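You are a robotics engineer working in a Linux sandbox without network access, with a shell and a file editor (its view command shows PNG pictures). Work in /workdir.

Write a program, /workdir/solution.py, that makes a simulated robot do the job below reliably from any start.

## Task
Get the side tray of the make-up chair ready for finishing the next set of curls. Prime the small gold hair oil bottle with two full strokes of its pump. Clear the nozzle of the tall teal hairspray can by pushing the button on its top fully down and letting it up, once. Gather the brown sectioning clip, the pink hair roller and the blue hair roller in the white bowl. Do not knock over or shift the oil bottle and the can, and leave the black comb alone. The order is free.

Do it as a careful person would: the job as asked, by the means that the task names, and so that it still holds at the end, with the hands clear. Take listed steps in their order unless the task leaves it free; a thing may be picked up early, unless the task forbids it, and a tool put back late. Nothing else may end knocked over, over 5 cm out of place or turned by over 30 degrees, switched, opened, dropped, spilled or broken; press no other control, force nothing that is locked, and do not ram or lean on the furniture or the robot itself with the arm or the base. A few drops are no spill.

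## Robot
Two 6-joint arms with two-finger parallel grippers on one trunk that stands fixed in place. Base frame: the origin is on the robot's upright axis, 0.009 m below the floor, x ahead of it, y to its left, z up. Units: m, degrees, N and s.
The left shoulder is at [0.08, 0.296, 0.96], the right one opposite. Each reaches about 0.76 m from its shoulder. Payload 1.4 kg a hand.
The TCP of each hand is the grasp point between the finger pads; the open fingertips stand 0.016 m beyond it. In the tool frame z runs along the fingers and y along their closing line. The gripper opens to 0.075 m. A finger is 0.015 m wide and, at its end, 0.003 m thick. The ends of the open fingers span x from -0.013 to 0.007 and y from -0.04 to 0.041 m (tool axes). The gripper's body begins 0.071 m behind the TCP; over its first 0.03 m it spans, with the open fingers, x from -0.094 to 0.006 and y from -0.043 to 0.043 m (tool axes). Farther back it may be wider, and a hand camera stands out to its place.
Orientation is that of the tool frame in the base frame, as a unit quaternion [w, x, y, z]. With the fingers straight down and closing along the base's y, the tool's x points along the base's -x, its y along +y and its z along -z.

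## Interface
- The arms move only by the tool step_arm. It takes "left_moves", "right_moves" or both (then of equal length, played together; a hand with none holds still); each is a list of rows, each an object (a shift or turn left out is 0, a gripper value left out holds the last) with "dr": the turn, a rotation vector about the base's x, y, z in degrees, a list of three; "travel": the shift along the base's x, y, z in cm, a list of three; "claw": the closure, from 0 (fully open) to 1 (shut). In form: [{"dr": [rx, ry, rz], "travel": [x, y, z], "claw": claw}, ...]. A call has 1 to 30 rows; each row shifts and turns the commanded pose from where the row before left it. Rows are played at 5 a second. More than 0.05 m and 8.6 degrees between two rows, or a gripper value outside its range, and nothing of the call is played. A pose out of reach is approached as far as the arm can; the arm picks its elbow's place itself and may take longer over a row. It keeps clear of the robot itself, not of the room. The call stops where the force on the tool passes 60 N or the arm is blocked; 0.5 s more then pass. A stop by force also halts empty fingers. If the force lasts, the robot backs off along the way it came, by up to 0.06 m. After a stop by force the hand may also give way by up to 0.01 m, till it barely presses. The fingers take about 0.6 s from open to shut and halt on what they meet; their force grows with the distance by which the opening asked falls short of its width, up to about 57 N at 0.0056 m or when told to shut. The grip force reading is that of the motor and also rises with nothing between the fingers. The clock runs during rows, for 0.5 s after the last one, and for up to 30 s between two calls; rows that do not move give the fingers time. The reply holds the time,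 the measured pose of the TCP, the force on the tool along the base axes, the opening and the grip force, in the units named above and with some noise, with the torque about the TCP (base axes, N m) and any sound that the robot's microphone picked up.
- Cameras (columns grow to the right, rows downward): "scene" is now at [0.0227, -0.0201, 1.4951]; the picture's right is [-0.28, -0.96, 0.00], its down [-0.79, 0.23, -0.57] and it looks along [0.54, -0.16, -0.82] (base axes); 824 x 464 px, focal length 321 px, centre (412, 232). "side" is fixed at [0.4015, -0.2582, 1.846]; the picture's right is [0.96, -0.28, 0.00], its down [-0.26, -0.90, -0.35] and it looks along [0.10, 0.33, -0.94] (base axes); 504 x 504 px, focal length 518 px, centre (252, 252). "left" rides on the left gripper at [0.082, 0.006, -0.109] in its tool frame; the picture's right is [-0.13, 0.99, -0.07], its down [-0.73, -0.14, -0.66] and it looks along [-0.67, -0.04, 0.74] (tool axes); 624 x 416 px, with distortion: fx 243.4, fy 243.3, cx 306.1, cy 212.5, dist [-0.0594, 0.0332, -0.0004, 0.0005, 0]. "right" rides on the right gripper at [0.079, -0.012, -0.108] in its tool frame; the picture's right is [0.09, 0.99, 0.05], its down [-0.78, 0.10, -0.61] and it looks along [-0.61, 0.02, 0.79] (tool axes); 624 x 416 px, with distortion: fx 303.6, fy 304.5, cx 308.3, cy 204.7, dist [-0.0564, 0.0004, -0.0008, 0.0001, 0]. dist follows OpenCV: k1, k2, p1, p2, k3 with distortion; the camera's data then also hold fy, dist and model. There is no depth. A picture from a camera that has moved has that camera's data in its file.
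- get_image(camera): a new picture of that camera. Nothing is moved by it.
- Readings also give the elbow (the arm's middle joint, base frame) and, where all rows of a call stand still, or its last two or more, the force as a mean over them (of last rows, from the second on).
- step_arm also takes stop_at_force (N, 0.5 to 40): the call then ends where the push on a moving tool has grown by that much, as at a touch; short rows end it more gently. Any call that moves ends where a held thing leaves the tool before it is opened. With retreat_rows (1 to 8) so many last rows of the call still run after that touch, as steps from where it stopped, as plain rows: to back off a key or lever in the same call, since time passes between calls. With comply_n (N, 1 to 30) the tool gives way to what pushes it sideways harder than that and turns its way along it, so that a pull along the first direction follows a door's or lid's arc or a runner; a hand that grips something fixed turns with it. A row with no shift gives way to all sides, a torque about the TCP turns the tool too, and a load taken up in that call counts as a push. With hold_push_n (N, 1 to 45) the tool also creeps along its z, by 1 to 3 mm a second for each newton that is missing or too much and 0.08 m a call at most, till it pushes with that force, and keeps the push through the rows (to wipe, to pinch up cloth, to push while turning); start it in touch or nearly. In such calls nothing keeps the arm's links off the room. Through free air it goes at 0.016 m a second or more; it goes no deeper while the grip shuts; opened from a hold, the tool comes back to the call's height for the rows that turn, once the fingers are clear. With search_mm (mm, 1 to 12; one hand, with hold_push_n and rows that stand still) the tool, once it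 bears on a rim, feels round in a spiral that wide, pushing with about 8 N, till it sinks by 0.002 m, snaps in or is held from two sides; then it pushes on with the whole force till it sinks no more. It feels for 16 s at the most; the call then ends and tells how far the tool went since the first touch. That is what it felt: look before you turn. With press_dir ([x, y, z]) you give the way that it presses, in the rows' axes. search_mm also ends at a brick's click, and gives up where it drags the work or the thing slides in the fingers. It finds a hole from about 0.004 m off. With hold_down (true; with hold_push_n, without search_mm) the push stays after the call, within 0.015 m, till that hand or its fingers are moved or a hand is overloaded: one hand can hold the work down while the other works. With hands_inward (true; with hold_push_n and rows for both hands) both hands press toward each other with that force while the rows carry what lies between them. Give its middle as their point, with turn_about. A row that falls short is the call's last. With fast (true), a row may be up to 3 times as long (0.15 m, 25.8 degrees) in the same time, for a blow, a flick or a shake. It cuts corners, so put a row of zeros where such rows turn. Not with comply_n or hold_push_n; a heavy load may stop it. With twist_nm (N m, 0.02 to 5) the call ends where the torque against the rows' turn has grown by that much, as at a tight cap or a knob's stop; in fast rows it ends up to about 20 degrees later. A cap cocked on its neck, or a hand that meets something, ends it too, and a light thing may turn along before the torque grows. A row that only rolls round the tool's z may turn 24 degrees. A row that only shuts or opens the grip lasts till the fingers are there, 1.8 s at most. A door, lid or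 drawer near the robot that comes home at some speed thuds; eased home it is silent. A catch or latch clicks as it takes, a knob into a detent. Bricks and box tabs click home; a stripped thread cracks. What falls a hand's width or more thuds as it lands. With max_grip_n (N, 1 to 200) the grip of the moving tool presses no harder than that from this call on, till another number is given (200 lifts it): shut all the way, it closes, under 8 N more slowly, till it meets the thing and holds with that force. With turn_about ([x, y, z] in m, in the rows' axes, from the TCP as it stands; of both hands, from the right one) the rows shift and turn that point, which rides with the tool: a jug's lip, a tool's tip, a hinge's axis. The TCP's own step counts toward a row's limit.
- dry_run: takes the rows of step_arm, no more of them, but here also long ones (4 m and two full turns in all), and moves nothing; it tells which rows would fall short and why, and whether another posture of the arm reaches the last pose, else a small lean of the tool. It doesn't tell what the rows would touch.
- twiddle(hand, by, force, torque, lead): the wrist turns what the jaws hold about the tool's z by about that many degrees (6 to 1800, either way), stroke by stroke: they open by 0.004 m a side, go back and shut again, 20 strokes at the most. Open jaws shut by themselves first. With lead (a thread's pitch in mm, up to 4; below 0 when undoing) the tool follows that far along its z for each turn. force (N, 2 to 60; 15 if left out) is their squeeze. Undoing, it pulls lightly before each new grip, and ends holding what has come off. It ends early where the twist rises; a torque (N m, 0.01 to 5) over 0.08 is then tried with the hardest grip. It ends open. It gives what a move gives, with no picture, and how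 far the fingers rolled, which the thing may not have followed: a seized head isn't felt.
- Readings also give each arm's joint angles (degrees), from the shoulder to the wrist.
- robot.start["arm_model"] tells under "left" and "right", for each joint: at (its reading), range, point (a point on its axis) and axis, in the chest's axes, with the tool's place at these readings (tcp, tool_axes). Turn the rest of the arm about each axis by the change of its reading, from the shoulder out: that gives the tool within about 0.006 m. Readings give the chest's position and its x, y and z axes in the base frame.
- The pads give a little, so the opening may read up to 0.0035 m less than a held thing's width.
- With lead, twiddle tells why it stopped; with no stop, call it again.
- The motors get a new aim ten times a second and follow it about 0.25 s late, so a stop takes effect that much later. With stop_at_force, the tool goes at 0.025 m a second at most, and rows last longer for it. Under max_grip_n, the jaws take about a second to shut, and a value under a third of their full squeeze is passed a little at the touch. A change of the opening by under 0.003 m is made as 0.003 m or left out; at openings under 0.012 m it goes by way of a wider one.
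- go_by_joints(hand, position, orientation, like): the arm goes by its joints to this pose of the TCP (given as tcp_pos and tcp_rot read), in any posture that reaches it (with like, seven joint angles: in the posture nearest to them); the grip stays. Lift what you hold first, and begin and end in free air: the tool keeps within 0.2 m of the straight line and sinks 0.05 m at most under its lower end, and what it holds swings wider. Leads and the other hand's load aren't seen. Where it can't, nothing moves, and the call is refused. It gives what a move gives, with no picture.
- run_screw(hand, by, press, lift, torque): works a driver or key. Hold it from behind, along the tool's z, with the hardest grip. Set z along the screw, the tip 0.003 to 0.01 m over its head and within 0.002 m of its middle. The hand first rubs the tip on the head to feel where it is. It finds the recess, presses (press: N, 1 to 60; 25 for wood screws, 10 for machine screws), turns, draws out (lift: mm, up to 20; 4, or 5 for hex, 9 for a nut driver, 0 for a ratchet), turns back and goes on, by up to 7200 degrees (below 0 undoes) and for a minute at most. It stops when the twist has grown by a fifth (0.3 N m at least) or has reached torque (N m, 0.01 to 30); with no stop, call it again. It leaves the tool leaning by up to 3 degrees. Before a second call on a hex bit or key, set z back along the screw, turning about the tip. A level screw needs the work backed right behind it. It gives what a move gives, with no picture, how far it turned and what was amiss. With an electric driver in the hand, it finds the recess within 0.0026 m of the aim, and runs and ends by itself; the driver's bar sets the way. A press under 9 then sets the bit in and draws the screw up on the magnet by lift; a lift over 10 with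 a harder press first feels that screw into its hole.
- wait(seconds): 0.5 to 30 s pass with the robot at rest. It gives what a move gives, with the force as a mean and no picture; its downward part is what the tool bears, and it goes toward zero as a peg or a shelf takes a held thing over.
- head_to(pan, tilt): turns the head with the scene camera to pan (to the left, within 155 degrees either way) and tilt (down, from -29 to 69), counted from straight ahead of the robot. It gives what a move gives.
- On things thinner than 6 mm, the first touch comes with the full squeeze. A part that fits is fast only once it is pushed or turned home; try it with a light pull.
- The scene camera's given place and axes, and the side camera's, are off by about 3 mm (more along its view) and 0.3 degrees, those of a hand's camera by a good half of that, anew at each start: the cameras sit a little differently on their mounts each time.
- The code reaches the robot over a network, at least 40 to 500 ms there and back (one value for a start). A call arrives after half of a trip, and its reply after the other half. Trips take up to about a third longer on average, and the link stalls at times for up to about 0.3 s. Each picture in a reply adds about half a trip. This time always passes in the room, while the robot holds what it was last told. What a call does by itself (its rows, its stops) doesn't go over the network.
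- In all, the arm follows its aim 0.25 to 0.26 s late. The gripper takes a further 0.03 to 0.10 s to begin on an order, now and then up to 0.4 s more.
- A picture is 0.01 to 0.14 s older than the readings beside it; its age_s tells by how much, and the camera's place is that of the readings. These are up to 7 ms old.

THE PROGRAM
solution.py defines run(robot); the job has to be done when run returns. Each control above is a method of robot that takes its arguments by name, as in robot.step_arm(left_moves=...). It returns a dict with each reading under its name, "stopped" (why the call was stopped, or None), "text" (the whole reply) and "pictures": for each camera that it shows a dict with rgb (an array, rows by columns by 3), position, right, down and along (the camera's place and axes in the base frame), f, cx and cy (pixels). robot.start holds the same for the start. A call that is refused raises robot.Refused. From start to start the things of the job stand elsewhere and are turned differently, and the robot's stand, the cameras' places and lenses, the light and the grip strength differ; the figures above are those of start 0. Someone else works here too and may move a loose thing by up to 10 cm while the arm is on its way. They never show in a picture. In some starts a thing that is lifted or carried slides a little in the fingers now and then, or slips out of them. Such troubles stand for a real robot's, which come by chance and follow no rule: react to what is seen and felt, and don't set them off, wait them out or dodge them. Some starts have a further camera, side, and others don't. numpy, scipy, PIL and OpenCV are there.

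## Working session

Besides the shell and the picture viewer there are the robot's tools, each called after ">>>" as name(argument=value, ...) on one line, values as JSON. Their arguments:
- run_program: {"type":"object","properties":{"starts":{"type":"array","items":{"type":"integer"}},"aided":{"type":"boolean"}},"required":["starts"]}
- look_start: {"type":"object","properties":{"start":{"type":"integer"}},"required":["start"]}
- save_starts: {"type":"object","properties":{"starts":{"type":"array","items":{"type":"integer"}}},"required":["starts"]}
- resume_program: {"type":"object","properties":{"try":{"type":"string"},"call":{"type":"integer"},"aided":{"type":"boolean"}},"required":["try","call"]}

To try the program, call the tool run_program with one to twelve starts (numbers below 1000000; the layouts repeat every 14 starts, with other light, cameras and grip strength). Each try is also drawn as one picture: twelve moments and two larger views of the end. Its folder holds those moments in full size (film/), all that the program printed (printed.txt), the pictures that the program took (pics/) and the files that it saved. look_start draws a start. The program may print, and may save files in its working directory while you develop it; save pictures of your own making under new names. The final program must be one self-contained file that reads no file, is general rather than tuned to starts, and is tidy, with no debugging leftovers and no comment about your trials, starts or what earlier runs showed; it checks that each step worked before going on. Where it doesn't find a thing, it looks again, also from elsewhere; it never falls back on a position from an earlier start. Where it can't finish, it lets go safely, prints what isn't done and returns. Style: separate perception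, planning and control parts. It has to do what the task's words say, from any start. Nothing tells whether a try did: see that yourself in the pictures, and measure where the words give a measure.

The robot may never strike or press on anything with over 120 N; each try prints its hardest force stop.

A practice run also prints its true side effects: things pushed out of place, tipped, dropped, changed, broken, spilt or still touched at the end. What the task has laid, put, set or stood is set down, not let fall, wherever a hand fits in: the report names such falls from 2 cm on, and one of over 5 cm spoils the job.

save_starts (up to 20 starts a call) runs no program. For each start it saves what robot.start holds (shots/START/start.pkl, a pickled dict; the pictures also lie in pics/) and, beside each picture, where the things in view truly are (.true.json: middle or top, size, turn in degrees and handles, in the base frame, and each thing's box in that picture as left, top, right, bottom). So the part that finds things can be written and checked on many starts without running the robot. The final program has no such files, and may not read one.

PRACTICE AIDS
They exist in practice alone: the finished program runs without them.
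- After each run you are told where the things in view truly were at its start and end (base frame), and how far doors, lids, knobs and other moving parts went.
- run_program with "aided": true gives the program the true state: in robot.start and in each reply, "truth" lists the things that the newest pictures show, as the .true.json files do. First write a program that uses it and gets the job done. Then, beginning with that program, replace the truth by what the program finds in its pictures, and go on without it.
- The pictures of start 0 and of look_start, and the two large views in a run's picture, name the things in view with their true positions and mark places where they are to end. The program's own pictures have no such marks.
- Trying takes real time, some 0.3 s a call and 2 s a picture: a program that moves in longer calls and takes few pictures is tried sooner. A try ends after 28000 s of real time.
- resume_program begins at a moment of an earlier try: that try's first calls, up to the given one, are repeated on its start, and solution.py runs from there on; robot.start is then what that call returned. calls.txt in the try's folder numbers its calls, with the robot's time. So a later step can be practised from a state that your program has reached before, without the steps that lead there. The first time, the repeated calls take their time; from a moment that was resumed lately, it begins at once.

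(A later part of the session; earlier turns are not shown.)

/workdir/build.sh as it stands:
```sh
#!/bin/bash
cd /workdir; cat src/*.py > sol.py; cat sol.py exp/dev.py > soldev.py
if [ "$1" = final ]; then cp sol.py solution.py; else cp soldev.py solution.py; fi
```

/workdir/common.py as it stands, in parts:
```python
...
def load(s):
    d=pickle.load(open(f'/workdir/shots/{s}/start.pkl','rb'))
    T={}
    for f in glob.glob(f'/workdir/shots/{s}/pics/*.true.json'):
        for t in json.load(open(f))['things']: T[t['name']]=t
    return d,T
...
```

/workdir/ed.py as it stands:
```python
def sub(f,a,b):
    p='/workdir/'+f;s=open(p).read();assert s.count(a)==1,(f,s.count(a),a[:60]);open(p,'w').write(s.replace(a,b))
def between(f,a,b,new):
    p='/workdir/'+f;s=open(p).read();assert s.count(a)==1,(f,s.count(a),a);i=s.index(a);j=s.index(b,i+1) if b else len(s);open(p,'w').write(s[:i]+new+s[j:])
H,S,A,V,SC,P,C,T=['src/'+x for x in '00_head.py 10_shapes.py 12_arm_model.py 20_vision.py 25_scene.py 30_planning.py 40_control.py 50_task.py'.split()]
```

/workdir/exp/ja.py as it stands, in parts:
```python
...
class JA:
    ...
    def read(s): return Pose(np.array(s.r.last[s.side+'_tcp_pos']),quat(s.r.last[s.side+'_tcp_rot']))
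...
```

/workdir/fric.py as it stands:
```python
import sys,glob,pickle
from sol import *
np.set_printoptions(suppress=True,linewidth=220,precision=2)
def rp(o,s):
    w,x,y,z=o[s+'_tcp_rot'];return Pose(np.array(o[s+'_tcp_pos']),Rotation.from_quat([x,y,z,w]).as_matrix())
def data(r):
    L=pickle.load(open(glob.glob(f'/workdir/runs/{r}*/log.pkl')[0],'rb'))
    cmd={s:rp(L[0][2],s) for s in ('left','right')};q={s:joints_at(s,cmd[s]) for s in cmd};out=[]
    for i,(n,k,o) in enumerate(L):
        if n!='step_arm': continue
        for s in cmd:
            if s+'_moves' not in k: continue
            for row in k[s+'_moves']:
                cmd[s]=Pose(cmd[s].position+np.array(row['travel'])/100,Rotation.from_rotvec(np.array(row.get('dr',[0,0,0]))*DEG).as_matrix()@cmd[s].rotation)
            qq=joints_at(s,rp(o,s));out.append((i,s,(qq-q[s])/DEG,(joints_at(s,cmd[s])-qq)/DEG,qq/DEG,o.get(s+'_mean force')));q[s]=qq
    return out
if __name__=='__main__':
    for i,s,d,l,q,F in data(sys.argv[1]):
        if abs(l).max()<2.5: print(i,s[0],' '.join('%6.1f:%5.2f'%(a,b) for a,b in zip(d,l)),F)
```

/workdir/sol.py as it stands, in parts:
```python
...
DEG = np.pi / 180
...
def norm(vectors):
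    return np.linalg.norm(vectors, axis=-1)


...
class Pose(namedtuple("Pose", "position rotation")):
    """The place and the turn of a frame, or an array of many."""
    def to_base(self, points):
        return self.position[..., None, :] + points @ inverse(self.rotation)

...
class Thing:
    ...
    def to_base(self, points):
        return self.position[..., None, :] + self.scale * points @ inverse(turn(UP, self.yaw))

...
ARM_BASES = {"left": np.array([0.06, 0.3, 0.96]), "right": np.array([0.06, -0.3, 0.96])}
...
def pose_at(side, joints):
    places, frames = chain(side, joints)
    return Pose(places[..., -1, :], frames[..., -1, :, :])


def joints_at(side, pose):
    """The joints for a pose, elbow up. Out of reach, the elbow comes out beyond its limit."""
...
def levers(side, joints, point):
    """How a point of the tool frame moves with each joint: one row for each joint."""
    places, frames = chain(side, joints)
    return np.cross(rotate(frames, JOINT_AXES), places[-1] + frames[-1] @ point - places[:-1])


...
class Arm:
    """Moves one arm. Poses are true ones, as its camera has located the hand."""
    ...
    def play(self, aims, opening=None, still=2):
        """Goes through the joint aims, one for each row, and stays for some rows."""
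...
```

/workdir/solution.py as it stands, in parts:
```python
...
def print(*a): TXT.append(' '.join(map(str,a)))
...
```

View /workdir/v/a.png

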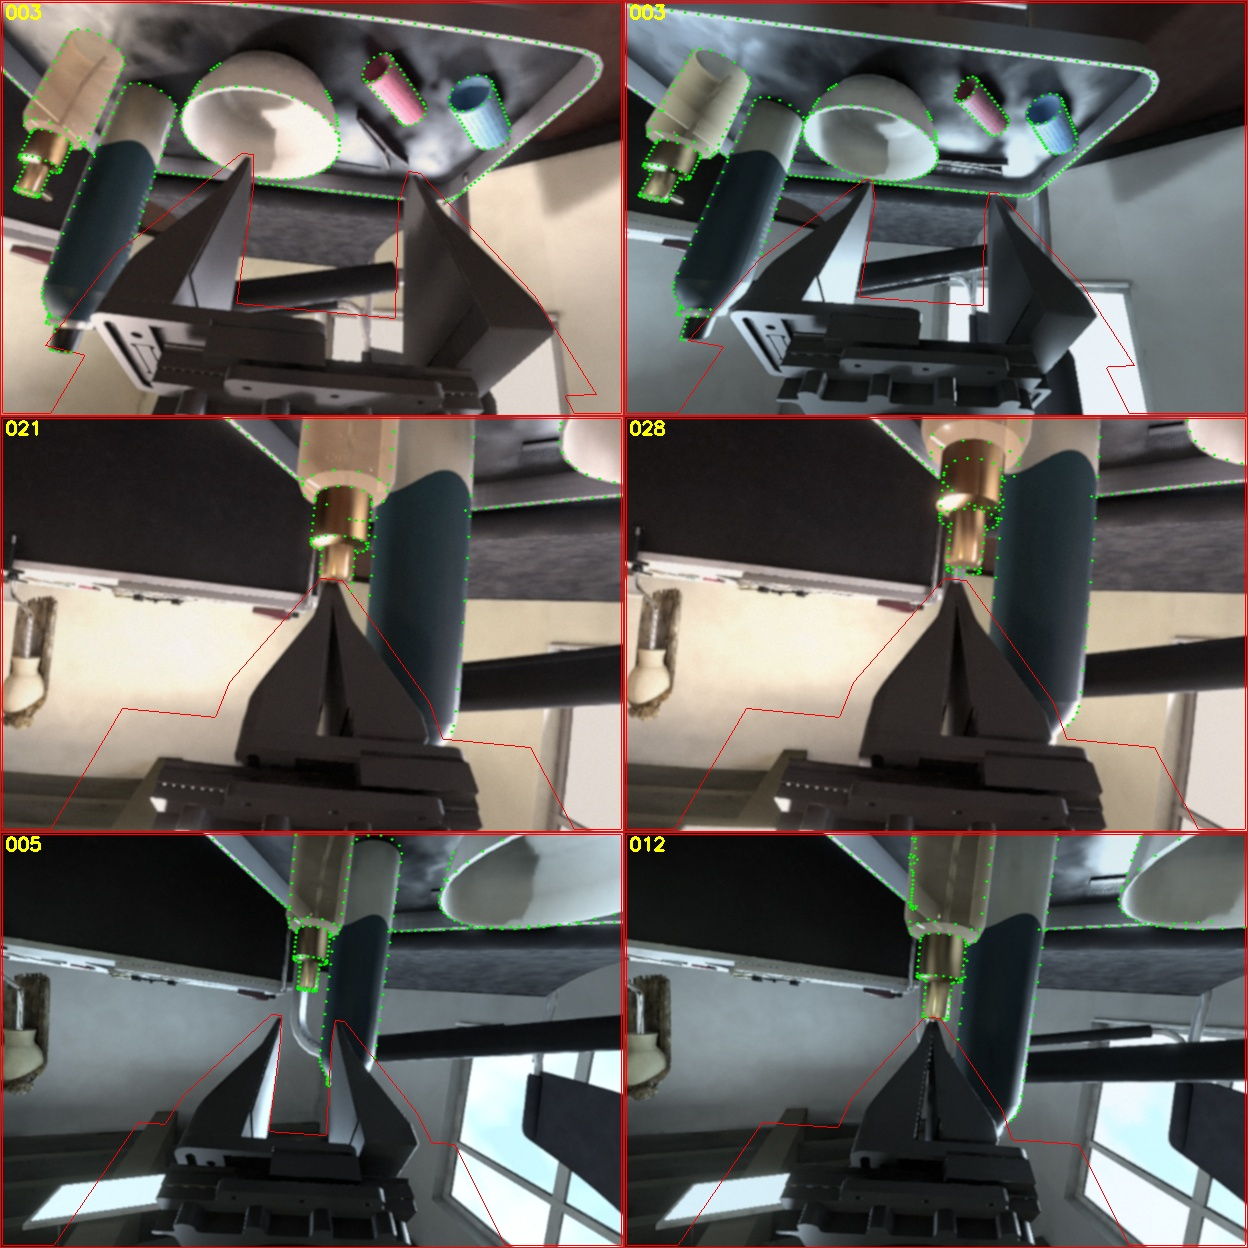

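```bash
cd /workdir && export OMP_NUM_THREADS=1 && cat > mkexp.py <<'E'
import sys,pickle,glob
from fric import *
def state(run,call,side='right'):
    L=pickle.load(open(glob.glob(f'/workdir/runs/{run}/log.pkl')[0],'rb'))
    aims={i:(q+l)*DEG for i,s,d,l,q,F in data(run+'/') if s==side} if 0 else None
    cmd=rp(L[0][2],side);aims={}
    for i,(n,k,o) in enumerate(L):
        if n=='step_arm' and side+'_moves' in k:
            for row in k[side+'_moves']:
                cmd=Pose(cmd.position+np.array(row['travel'])/100,Rotation.from_rotvec(np.array(row.get('dr',[0,0,0]))*DEG).as_matrix()@cmd.rotation)
        aims[i]=joints_at(side,cmd)
    return aims
def make(body,**consts):
    s=open('/workdir/sol.py').read()+'\nnp.set_printoptions(suppress=True,linewidth=220)\n'
    for k,v in consts.items(): s+=f'{k}=np.array({np.array(v).tolist()!r})\n'
    s+='''
def mk(robot):
    a=Arm.__new__(Arm);a.robot,a.side,a.reply,a.aim,a.trim,a.held=robot,'right',robot.start,AIM,np.zeros(6),None
    return a
def show(a,tag=''):
    T={t['name']:t for t in a.reply.get('truth',[])};q=a.joints
    tip=pose_at('right',q-a.flex).to_base(np.array([[.007,0,.018]]))[0]
    b=T.get('hair oil bottle',{});p=T.get('oil pump',{})
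    print(tag,'%.1f'%a.reply['clock'],'q',(q/DEG).round(2)[1:4],'lag',((a.aim-q)/DEG).round(2)[1:4],'r,z %.1f %.1f'%(norm((tip-ARM_BASES['right'])[:2])*1000,tip[2]*1000),a.reply.get('right_mean force') or a.reply['right_contact_force'],p.get('now'),b.get('centre'),b.get('tilt'))
'''+body
    open('/workdir/solution.py','w').write(s)
E
python - <<'E'
from mkexp import *
A=state('015_start0',60)
make('''
def run(robot):
    a=mk(robot);show(a)
    for s in np.linspace(0,1,12)[1:]:
        a.play([AIM+(REST-AIM)*s],still=0);show(a,'%.1f'%(21-21*s))
''',AIM=A[60],REST=A[61])
E
```

```text
(no output)
```

>>> resume_program(try="015_start0", call=60, aided=true)

```text
start 0: the program ran to its end; ended at 105 s after 11 calls; force stops 0; side effects: hair oil pump is still touched; picture: runs/016_start0/film.png
truly, at the start (base frame, m): oil pump middle [0.682, -0.103, 0.908], slid to -0.0 (shut 0.0, open 0.007); teal hairspray button middle [0.703, -0.042, 1.014], slid to -0.0 (shut 0.0, open 0.003); sectioning clip middle [0.514, 0.134, 0.784], turned 90.0 degrees; tint bowl middle [0.579, 0.017, 0.808], turned 97.0 degrees; small hair roller middle [0.475, 0.063, 0.791], turned 97.0 degrees; medium hair roller middle [0.419, 0.121, 0.795], turned 97.0 degrees; brown clip jaw middle [0.525, 0.135, 0.784], turned to -0.0 degrees (shut 0.0, open 32.0); tail comb middle [0.632, 0.129, 0.779], turned 137.0 degrees; hair oil bottle middle [0.68, -0.105, 0.836], turned 127.0 degrees; firm hold hairspray can middle [0.703, -0.042, 0.891], turned 69.0 degrees
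truly, at the end (base frame, m): oil pump middle [0.659, -0.111, 0.908], slid to -0.0 (shut 0.0, open 0.007); teal hairspray button middle [0.703, -0.042, 1.014], slid to -0.0 (shut 0.0, open 0.003); sectioning clip middle [0.514, 0.134, 0.784], turned 90.0 degrees; tint bowl middle [0.579, 0.017, 0.808], turned 97.0 degrees; small hair roller middle [0.475, 0.063, 0.791], turned 97.0 degrees; medium hair roller middle [0.419, 0.121, 0.795], turned 97.0 degrees; firm hold hairspray can middle [0.703, -0.042, 0.891], turned 69.0 degrees; hair oil bottle middle [0.657, -0.112, 0.836], turned 128.0 degrees; tail comb middle [0.632, 0.129, 0.779], turned 137.0 degrees; brown clip jaw middle [0.525, 0.135, 0.784], turned to -0.0 degrees (shut 0.0, open 32.0)
truly, parts that move: oil pump slides from 0 (shut) to 7 (open) mm: -0 at the start, -0 to 7 on the way, -0 at the end; teal hairspray button slides from 0 (shut) to 3 (open) mm: -0 at the start, -0 to -0 on the way, -0 at the end; brown clip jaw turns from 0 (shut) to 32 (open) degrees: -0 at the start, -0 to -0 on the way, -0 at the end
 96.8 q [54.64 48.42 32.87] lag [10.06  5.62 19.19] r,z 636.4 905.8 [-2.3, -0.5, 20.7] 0.007 [0.665, -0.11, 0.836] 0
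19.1 97.5 q [55.23 47.47 32.72] lag [ 8.59  5.98 17.54] r,z 639.5 905.5 [-2.6, -0.9, 17.6] 0.007 [0.665, -0.11, 0.836] 0
17.2 98.3 q [54.76 48.31 31.99] lag [ 8.16  4.56 16.47] r,z 639.1 905.6 [-1.7, 0.4, 17.5] 0.007 [0.665, -0.11, 0.836] 0
15.3 99.0 q [55.13 47.13 32.64] lag [ 6.9   5.14 14.03] r,z 640.1 907.3 [-3.2, -1.6, 14.2] 0.007 [0.665, -0.11, 0.836] 0
13.4 99.8 q [54.55 48.75 30.36] lag [ 6.59  2.94 14.52] r,z 643.0 907.3 [2.2, 2.2, 14.5] 0.007 [0.665, -0.11, 0.836] 0
11.5 100.5 q [54.54 48.29 31.19] lag [ 5.71  2.82 11.9 ] r,z 640.9 907.4 [2.8, 0.1, 12.5] 0.007 [0.665, -0.11, 0.836] 0
9.5 101.4 q [54.87 46.97 32.29] lag [4.5  3.55 9.  ] r,z 640.8 909.4 [2.7, 0.1, 10.6] 0.005 [0.665, -0.11, 0.836] 0
7.6 102.2 q [54.57 47.55 31.16] lag [3.9  2.38 8.34] r,z 642.8 910.6 [-1.8, -0.2, 7.7] 0.0039 [0.665, -0.11, 0.836] 0
5.7 102.9 q [54.56 47.4  30.7 ] lag [3.02 1.94 7.01] r,z 644.6 912.1 [-6.0, -2.0, 5.4] 0.0023 [0.665, -0.11, 0.836] 0
3.8 103.7 q [54.58 47.   31.69] lag [2.12 1.75 4.22] r,z 641.7 911.1 [-5.4, -2.9, 3.9] 0.0003 [0.659, -0.112, 0.836] 0
1.9 104.4 q [54.59 46.86 31.94] lag [1.22 1.3  2.18] r,z 640.7 910.2 [-12.5, -3.3, -0.6] -0.0 [0.657, -0.112, 0.836] 0
0.0 105.2 q [54.52 46.87 31.79] lag [0.4  0.71 0.53] r,z 640.7 910.4 [0.2, -0.1, 1.2] -0.0 [0.657, -0.112, 0.836] 0
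```

```bash
cd /workdir && export OMP_NUM_THREADS=1 && python - <<'E'
from fric import *
for run in ('015_start0','015_start12'):
  L=pickle.load(open(f'runs/{run}/log.pkl','rb'))
  for s in ('right','left'):
    E=[];D=[]
    for i,(n,k,o) in enumerate(L):
        if n=='step_arm' and s+'_moves' in k:
            ja=np.array(o[s+'_joint angles']);q=joints_at(s,rp(o,s))/DEG
            if len(E)%25==0: print(ja,q)
            qq=np.array([ja[0],ja[1],ja[3],ja[4],ja[5]-90,ja[6]])
            E.append(np.concatenate([qq,q]))
    E=np.array(E)
    if len(E)>5:
      for j in range(6):
        p=np.polyfit(E[:,j],E[:,6+j],1);print(s,j,p.round(4).tolist(),(np.polyval(p,E[:,j])-E[:,6+j]).std().round(3))
print({k:v for k,v in L[3][2]['pictures']['right'].items() if k!='rgb'})
print(L[2][2]['text'])
E
```

```text
[ 31.7  32.6   0.   76.7  42.5  81.1 -16.2] [ 31.69  32.58  76.7   42.48  -8.87 -16.24]
[17.7 54.1  0.  48.7 28.1 90.5  0.9] [17.76 54.11 48.75 28.11  0.51  0.84]
[21.9 50.1  0.  47.5 12.6 90.3  0.7] [21.91 50.08 47.54 12.58  0.16  0.71]
[ 28.2  59.3   0.   41.   43.6  73.5 -42.2] [ 28.24  59.25  40.96  43.56 -16.39 -42.22]
[ 24.8  66.7   0.   21.4  64.5  51.9 -16.5] [ 24.8   66.59  21.72  64.31 -38.16 -16.48]
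right 0 [0.9997, 0.0131] 0.034
right 1 [0.9978, 0.111] 0.083
right 2 [0.9982, 0.1024] 0.16
right 3 [0.9998, -0.0079] 0.131
right 4 [1.0, 0.0033] 0.068
right 5 [1.0, 0.0044] 0.056
[ 29.2 -25.6   0.  114.4  75.7  89.7  -0.3] [-29.16 -25.61 114.4   75.71   0.3    0.39]
[-39.6 -25.    0.  113.6  75.9  90.1   0.5] [-39.71 -25.02 113.67  75.83   0.09   0.55]
[-3.6 12.9  0.  95.6 60.7 80.  46.9] [  3.61  13.    95.51  60.81  10.02 -46.94]
[24.1 50.7  0.  46.2 47.6 98.8 11.3] [-24.08  50.79  45.98  47.69  -8.76 -11.24]
[15.5 21.7  0.  91.5 -2.  89.3 -2. ] [-15.51  21.71  91.45  -1.91   0.82   2.06]
[ 12.1  39.8   0.   70.5  71.7  74.9 -95.7] [-12.11  39.88  70.37  71.76  15.16  95.71]
[ -1.3  29.7   0.  107.5  38.2  91.9 -67.1] [  1.26  29.66 107.49  38.26  -1.87  67.06]
left 0 [-1.0, -0.0036] 0.04
left 1 [1.0, 0.005] 0.068
left 2 [1.0003, -0.0377] 0.133
left 3 [1.0006, -0.0164] 0.111
left 4 [-1.0001, 0.0057] 0.063
left 5 [-0.9999, 0.0093] 0.051Traceback (most recent call last):
  File "<stdin>", line 16, in <module>
KeyError: 'right'
```

```bash
cd /workdir && export OMP_NUM_THREADS=1 && python - <<'E'
from ed import *
between(C,'        w, x, y, z = self.reply','    @property\n    def flex','''        """The joint readings, with what their rounding lost made up from the TCP's reading."""
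        joints = (np.delete(self.reply[f"{self.side}_joint angles"], 2) - (0, 0, 0, 0, 90, 0)) * DEG
        if self.side == "left":
            joints *= (-1, 1, 1, 1, -1, -1)
        lost = self.reply[f"{self.side}_tcp_pos"] - pose_at(self.side, joints).position
        return joints + lost @ np.linalg.pinv(levers(self.side, joints, np.zeros(3)))

''')
E
./build.sh
for r in 015_start2 015_start12 015_start7; do echo $r; grep -E "look r|^plan right" runs/$r/dev.txt | sed -E 's/ +/ /g; s/\[ /[/g' | awk '/^plan/{p=$0;next}{if(p!=""){sub(/.*tilt/,"tilt",p);print p;p=""}; sub(/\] [a-z].*/,"]");print}' | head -60 | paste - - - ; done
```

```text
015_start2
tilt 30 q [36. 50. 51. 49. -7. -12.] 0.0s	 #3 look r t=13 err [0.7 -1.4 1.8 -4.5 -0. 1.5] [-2. -0. -6.]	tilt 60 q [20. 62. 42. 20. -0. -2.] 0.1s
 #5 look r t=23 err [0.3 -1.8 2.4 -4.5 -0.4 0.9] [-3. 3. -3.]	tilt 60 q [20. 63. 42. 19. 0. -1.] 0.2s	 #12 look r t=38 err [0.5 -1.3 3.1 -5.3 -0.3 0.9] [-2. 2. -3.]
 #18 look r t=46 err [0.5 -1.3 3.1 -5.4 -0.3 0.9] [-1. 2. -3.]	 #23 look r t=53 err [0.4 -1.4 3.1 -5.3 -0.2 0.9] [-1. 2. -3.]	 #26 look r t=57 err [0.3 -1.4 3.1 -5.3 -0.2 0.9] [-1. 2. -3.]
 #38 look r t=71 err [0.3 -1.3 3.2 -5.4 -0.2 0.9] [-1. 2. -4.]	tilt 60 q [21. 61. 43. 19. 0. -1.] 0.2s	 #41 look r t=76 err [0.4 -2.9 4.6 -5.8 -0.1 0.9] [0. 2. -2.]
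tilt 60 q [21. 63. 42. 19. -0. -1.] 0.2s	 #48 look r t=88 err [0.4 -2.1 5. -6.2 -0. 1. ] [0. 2. -1.]	 #54 look r t=96 err [0.4 -2.1 4.9 -6.4 -0. 1. ] [1. 2. -1.]
 #60 look r t=104 err [0.5 -2. 4.9 -6.4 -0.1 0.9] [1. 2. -1.]	 #69 look r t=115 err [0.5 -2. 4.9 -6.4 -0.1 0.9] [1. 2. -1.]	tilt 60 q [20. 61. 43. 19. -0. -1.] 0.2s
 #72 look r t=120 err [0.5 -3.1 5.5 -6.6 -0.1 0.9] [1. 2. -0.]	tilt 60 q [20. 63. 42. 19. -0. -1.] 0.2s	 #79 look r t=135 err [0.5 -2.3 5.8 -6.9 -0.1 1. ] [1. 2. 0.]
 #85 look r t=143 err [0.6 -2.3 5.7 -7. -0. 1. ] [1. 2. 0.]	 #89 look r t=148 err [0.5 -2.3 5.7 -7. -0.1 1. ] [1. 2. 0.]	 #102 look r t=164 err [0.5 -2.2 5.7 -7. -0. 0.9] [1. 2. 0.]
tilt 60 q [20. 62. 43. 19. -0. -1.] 0.2s	 #105 look r t=169 err [0.6 -3.1 5.9 -6.8 -0.1 0.9] [2. 2. 1.]	tilt 60 q [20. 63. 42. 19. -0. -1.] 0.2s
 #112 look r t=185 err [0.6 -2.3 6.2 -7.3 -0.1 1. ] [2. 2. 2.]	 #118 look r t=193 err [0.6 -2.3 6.1 -7.3 -0. 1. ] [2. 2. 2.]	 #124 look r t=202 err [0.7 -2.3 6.1 -7.3 -0. 0.9] [2. 2. 2.]
 #135 look r t=215 err [0.6 -2.3 6.1 -7.3 -0.1 1. ] [2. 2. 2.]	 #137 look r t=218 err [0.6 -2.2 6.1 -7.2 -0. 1.1] [2. 2. 2.]	tilt 60 q [20. 61. 43. 19. -0. -1.] 0.2s
 #141 look r t=225 err [0.7 -3.2 6.3 -7.1 0.1 1.1] [2. 2. 3.]	tilt 60 q [20. 62. 43. 19. -0. -1.] 0.2s	 #148 look r t=236 err [0.6 -2.4 6.5 -7.5 -0. 1. ] [2. 2. 3.]
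 #154 look r t=244 err [0.5 -2.4 6.5 -7.7 0. 1. ] [2. 2. 3.]	 #166 look r t=259 err [0.4 -2.3 6.5 -7.6 -0. 1.1] [2. 2. 3.]	tilt 60 q [21. 61. 44. 19. -0. -1.] 0.2s
 #169 look r t=264 err [0.6 -3.3 6.8 -7.5 0.1 1. ] [2. 2. 4.]	tilt 60 q [20. 62. 43. 18. -0. -1.] 0.2s	 #176 look r t=275 err [0.5 -2.5 7.1 -7.9 0.1 1.1] [2. 2. 5.]
 #182 look r t=284 err [0.5 -2.6 7. -8. 0.2 1.2] [2. 2. 5.]	 #188 look r t=292 err [0.5 -2.5 7. -8. 0.1 1.1] [2. 2. 5.]	 #195 look r t=300 err [0.5 -2.4 7. -8. 0.1 1.1] [2. 2. 5.]
 #197 look r t=302 err [0.6 -2.4 7.1 -8. 0. 1.1] [2. 2. 5.]	 #199 look r t=305 err [0.5 -2.3 7. -8. -0. 1.2] [2. 2. 5.]	tilt 80 q [24. 58. 43. 2. -0. -1.] 0.1s
 #203 look r t=317 err [0.5 -3. 6.8 -8.2 -0. 1.1] [2. 2. 5.]	tilt 80 q [24. 59. 42. 3. -0. -1.] 0.1s	 #210 look r t=328 err [0.4 -2.5 7.2 -8.1 0. 1.4] [2. 2. 5.]
 #216 look r t=336 err [0.4 -2.5 7.3 -8. -0. 1.7] [2. 1. 5.]	 #223 look r t=344 err [0.4 -2.5 7.2 -8. -0. 1.8] [2. 1. 5.]	 #225 look r t=346 err [0.4 -2.5 7.3 -8. -0. 2. ] [2. 1. 5.]
 #227 look r t=349 err [0.4 -2.4 7.3 -8. -0. 2. ] [2. 1. 5.]	 #229 look r t=351 err [0.4 -2.4 7.3 -7.9 -0. 2.1] [2. 1. 5.]	
015_start12
015_start7
tilt 21 q [38. 33. 73. 61. -17. -6.] 0.0s	 #3 look r t=14 err [-0.5 1.7 -1.3 2.3 1.6 -1.7] [2. -1. 1.]	tilt 15 q [22. 47. 49. 67. 2. 34.] 0.2s
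 #5 look r t=26 err [-0.2 1.3 -1.1 2. 1.1 -1.7] [4. -1. 2.]	tilt 15 q [22. 47. 50. 66. 2. 34.] 0.3s	 #12 look r t=36 err [-0.2 1.3 -0.9 1.9 1. -1.8] [5. -1. 2.]
 #21 look r t=46 err [-0.2 1.3 -0.9 1.9 1. -1.8] [5. -1. 2.]	 #23 look r t=49 err [-0.2 1.2 -0.9 2.1 0.9 -1.7] [5. -1. 2.]	 #25 look r t=51 err [-0.3 1.2 -0.9 2.1 0.9 -1.7] [6. -1. 2.]
 #27 look r t=54 err [-0.3 1.1 -1. 2.2 0.8 -1.7] [6. -1. 2.]	 #29 look r t=56 err [-0.5 0.8 -1.1 2.1 0.9 -1.6] [6. -1. 2.]	 #31 look r t=58 err [-0.5 0.4 -1.3 2.3 0.8 -1.7] [6. -1. 2.]
 #33 look r t=61 err [-0.5 0.4 -1.3 2.4 0.9 -1.6] [6. -1. 2.]	 #35 look r t=63 err [-0.5 0.4 -1.3 2.5 0.9 -1.6] [6. -1. 2.]	 #45 look r t=80 err [-0.5 1.2 -0.9 2.1 1. -1.7] [6. -1. 2.]
 #51 look r t=88 err [-0.4 1.3 -0.9 2.1 1. -1.8] [6. -1. 2.]	 #60 look r t=98 err [-0.4 1.3 -1. 2.2 1.1 -1.7] [6. -1. 2.]	 #62 look r t=100 err [-0.4 1.2 -0.9 2.3 1. -1.7] [6. -1. 2.]
 #64 look r t=102 err [-0.5 1.2 -1. 2.4 0.9 -1.6] [6. -1. 2.]	 #66 look r t=105 err [-0.5 1.1 -1.2 2.4 0.9 -1.6] [6. -1. 2.]	 #68 look r t=107 err [-0.6 0.8 -1.4 2.4 0.9 -1.6] [6. -1. 2.]
 #70 look r t=110 err [-0.5 0.5 -1.5 2.5 0.9 -1.6] [6. -1. 2.]	 #72 look r t=112 err [-0.6 0.5 -1.4 2.6 0.9 -1.6] [6. -1. 2.]	 #74 look r t=114 err [-0.6 0.4 -1.4 2.6 0.9 -1.5] [6. -1. 2.]
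tilt 70 q [30. 12. 110. -13. -0. 2.] 0.3s	 #83 look r t=134 err [-0.4 0.8 -0.3 2.9 0.8 -2.2] [6. 1. 2.]	tilt 70 q [29. 11. 109. -13. -0. 2.] 0.3s
 #87 look r t=140 err [-0.3 0.7 -0. 2.4 0.8 -2.5] [6. 1. 1.]	 #92 look r t=146 err [-0.2 0.5 0.2 2.1 0.8 -2.6] [7. 1. 1.]	 #100 look r t=155 err [-0.3 0.5 0.3 1.9 0.8 -2.6] [7. 2. 1.]
tilt 70 q [29. 11. 108. -12. -1. 3.] 0.3s	 #103 look r t=160 err [-0.2 0.5 0.3 2.2 0.8 -2.7] [7. 1. 1.]	tilt 70 q [29. 11. 108. -12. -1. 3.] 0.3s
 #107 look r t=166 err [-0.3 0.5 0.4 1.8 0.8 -2.7] [7. 2. 1.]	 #112 look r t=171 err [-0.3 0.5 0.4 1.8 0.8 -2.7] [7. 2. 1.]	 #114 look r t=174 err [-0.3 0.4 0.5 1.8 0.9 -2.7] [7. 2. 1.]
 #116 look r t=176 err [-0.4 0.4 0.6 1.7 0.8 -2.6] [7. 2. 1.]	 #118 look r t=178 err [-0.4 0.4 0.6 1.6 0.8 -2.6] [7. 2. 1.]	tilt 70 q [29. 11. 108. -12. -1. 3.] 0.3s
 #122 look r t=185 err [-0.3 0.4 0.5 1.9 0.8 -2.7] [7. 2. 1.]	tilt 36 q [56. 50. 77. 34. -33. -22.] 2.0s	 #127 look r t=200 err [-0.7 1. 1.1 1.6 1.3 -2.6] [7. 1. 2.]
tilt 36 q [57. 50. 75. 36. -34. -23.] 1.7s	 #132 look r t=209 err [-0.8 1. 1.1 1.6 1.4 -2.5] [7. 1. 2.]	tilt 33 q [43. 36. 100. 7. -6. -32.] 0.2s
 #139 look r t=226 err [-0.5 0.6 1. 1.7 0.8 -2.6] [6. 1. 2.]	tilt 33 q [43. 37. 101. 7. -6. -32.] 0.2s	 #145 look r t=238 err [-0.6 0.5 1.2 1.4 1.1 -2.5] [6. 1. 2.]
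tilt 33 q [56. 32. 110. 5. -17. -50.] 0.6s	 #147 look r t=243 err [-0.7 0.6 1.5 1.5 1.4 -2.3] [7. 1. 2.]	tilt 33 q [56. 32. 110. 5. -17. -51.] 0.7s
 #150 look r t=248 err [-0.5 0.6 1.3 1.8 1.3 -2.5] [7. 1. 1.]	tilt 33 q [38. 42. 90. 20. -24. -11.] 0.0s	 #157 look r t=265 err [-0.4 0.2 0.7 2.3 1.3 -2.2] [7. 1. -0.]
tilt 33 q [39. 41. 92. 19. -24. -11.] 0.0s	 #163 look r t=276 err [-0.5 0.2 0.8 2.2 1.6 -2. ] [7. 1. -0.]	tilt 23 q [56. 62. 54. 45. -17. -41.] 1.8s
 #165 look r t=283 err [-0.4 0.9 1. 1.7 1.7 -1.9] [7. 0. 0.]	tilt 23 q [56. 62. 52. 46. -18. -42.] 1.7s	 #169 look r t=291 err [-0.6 0.8 1. 1.9 1.9 -1.8] [7. 1. 0.]
```

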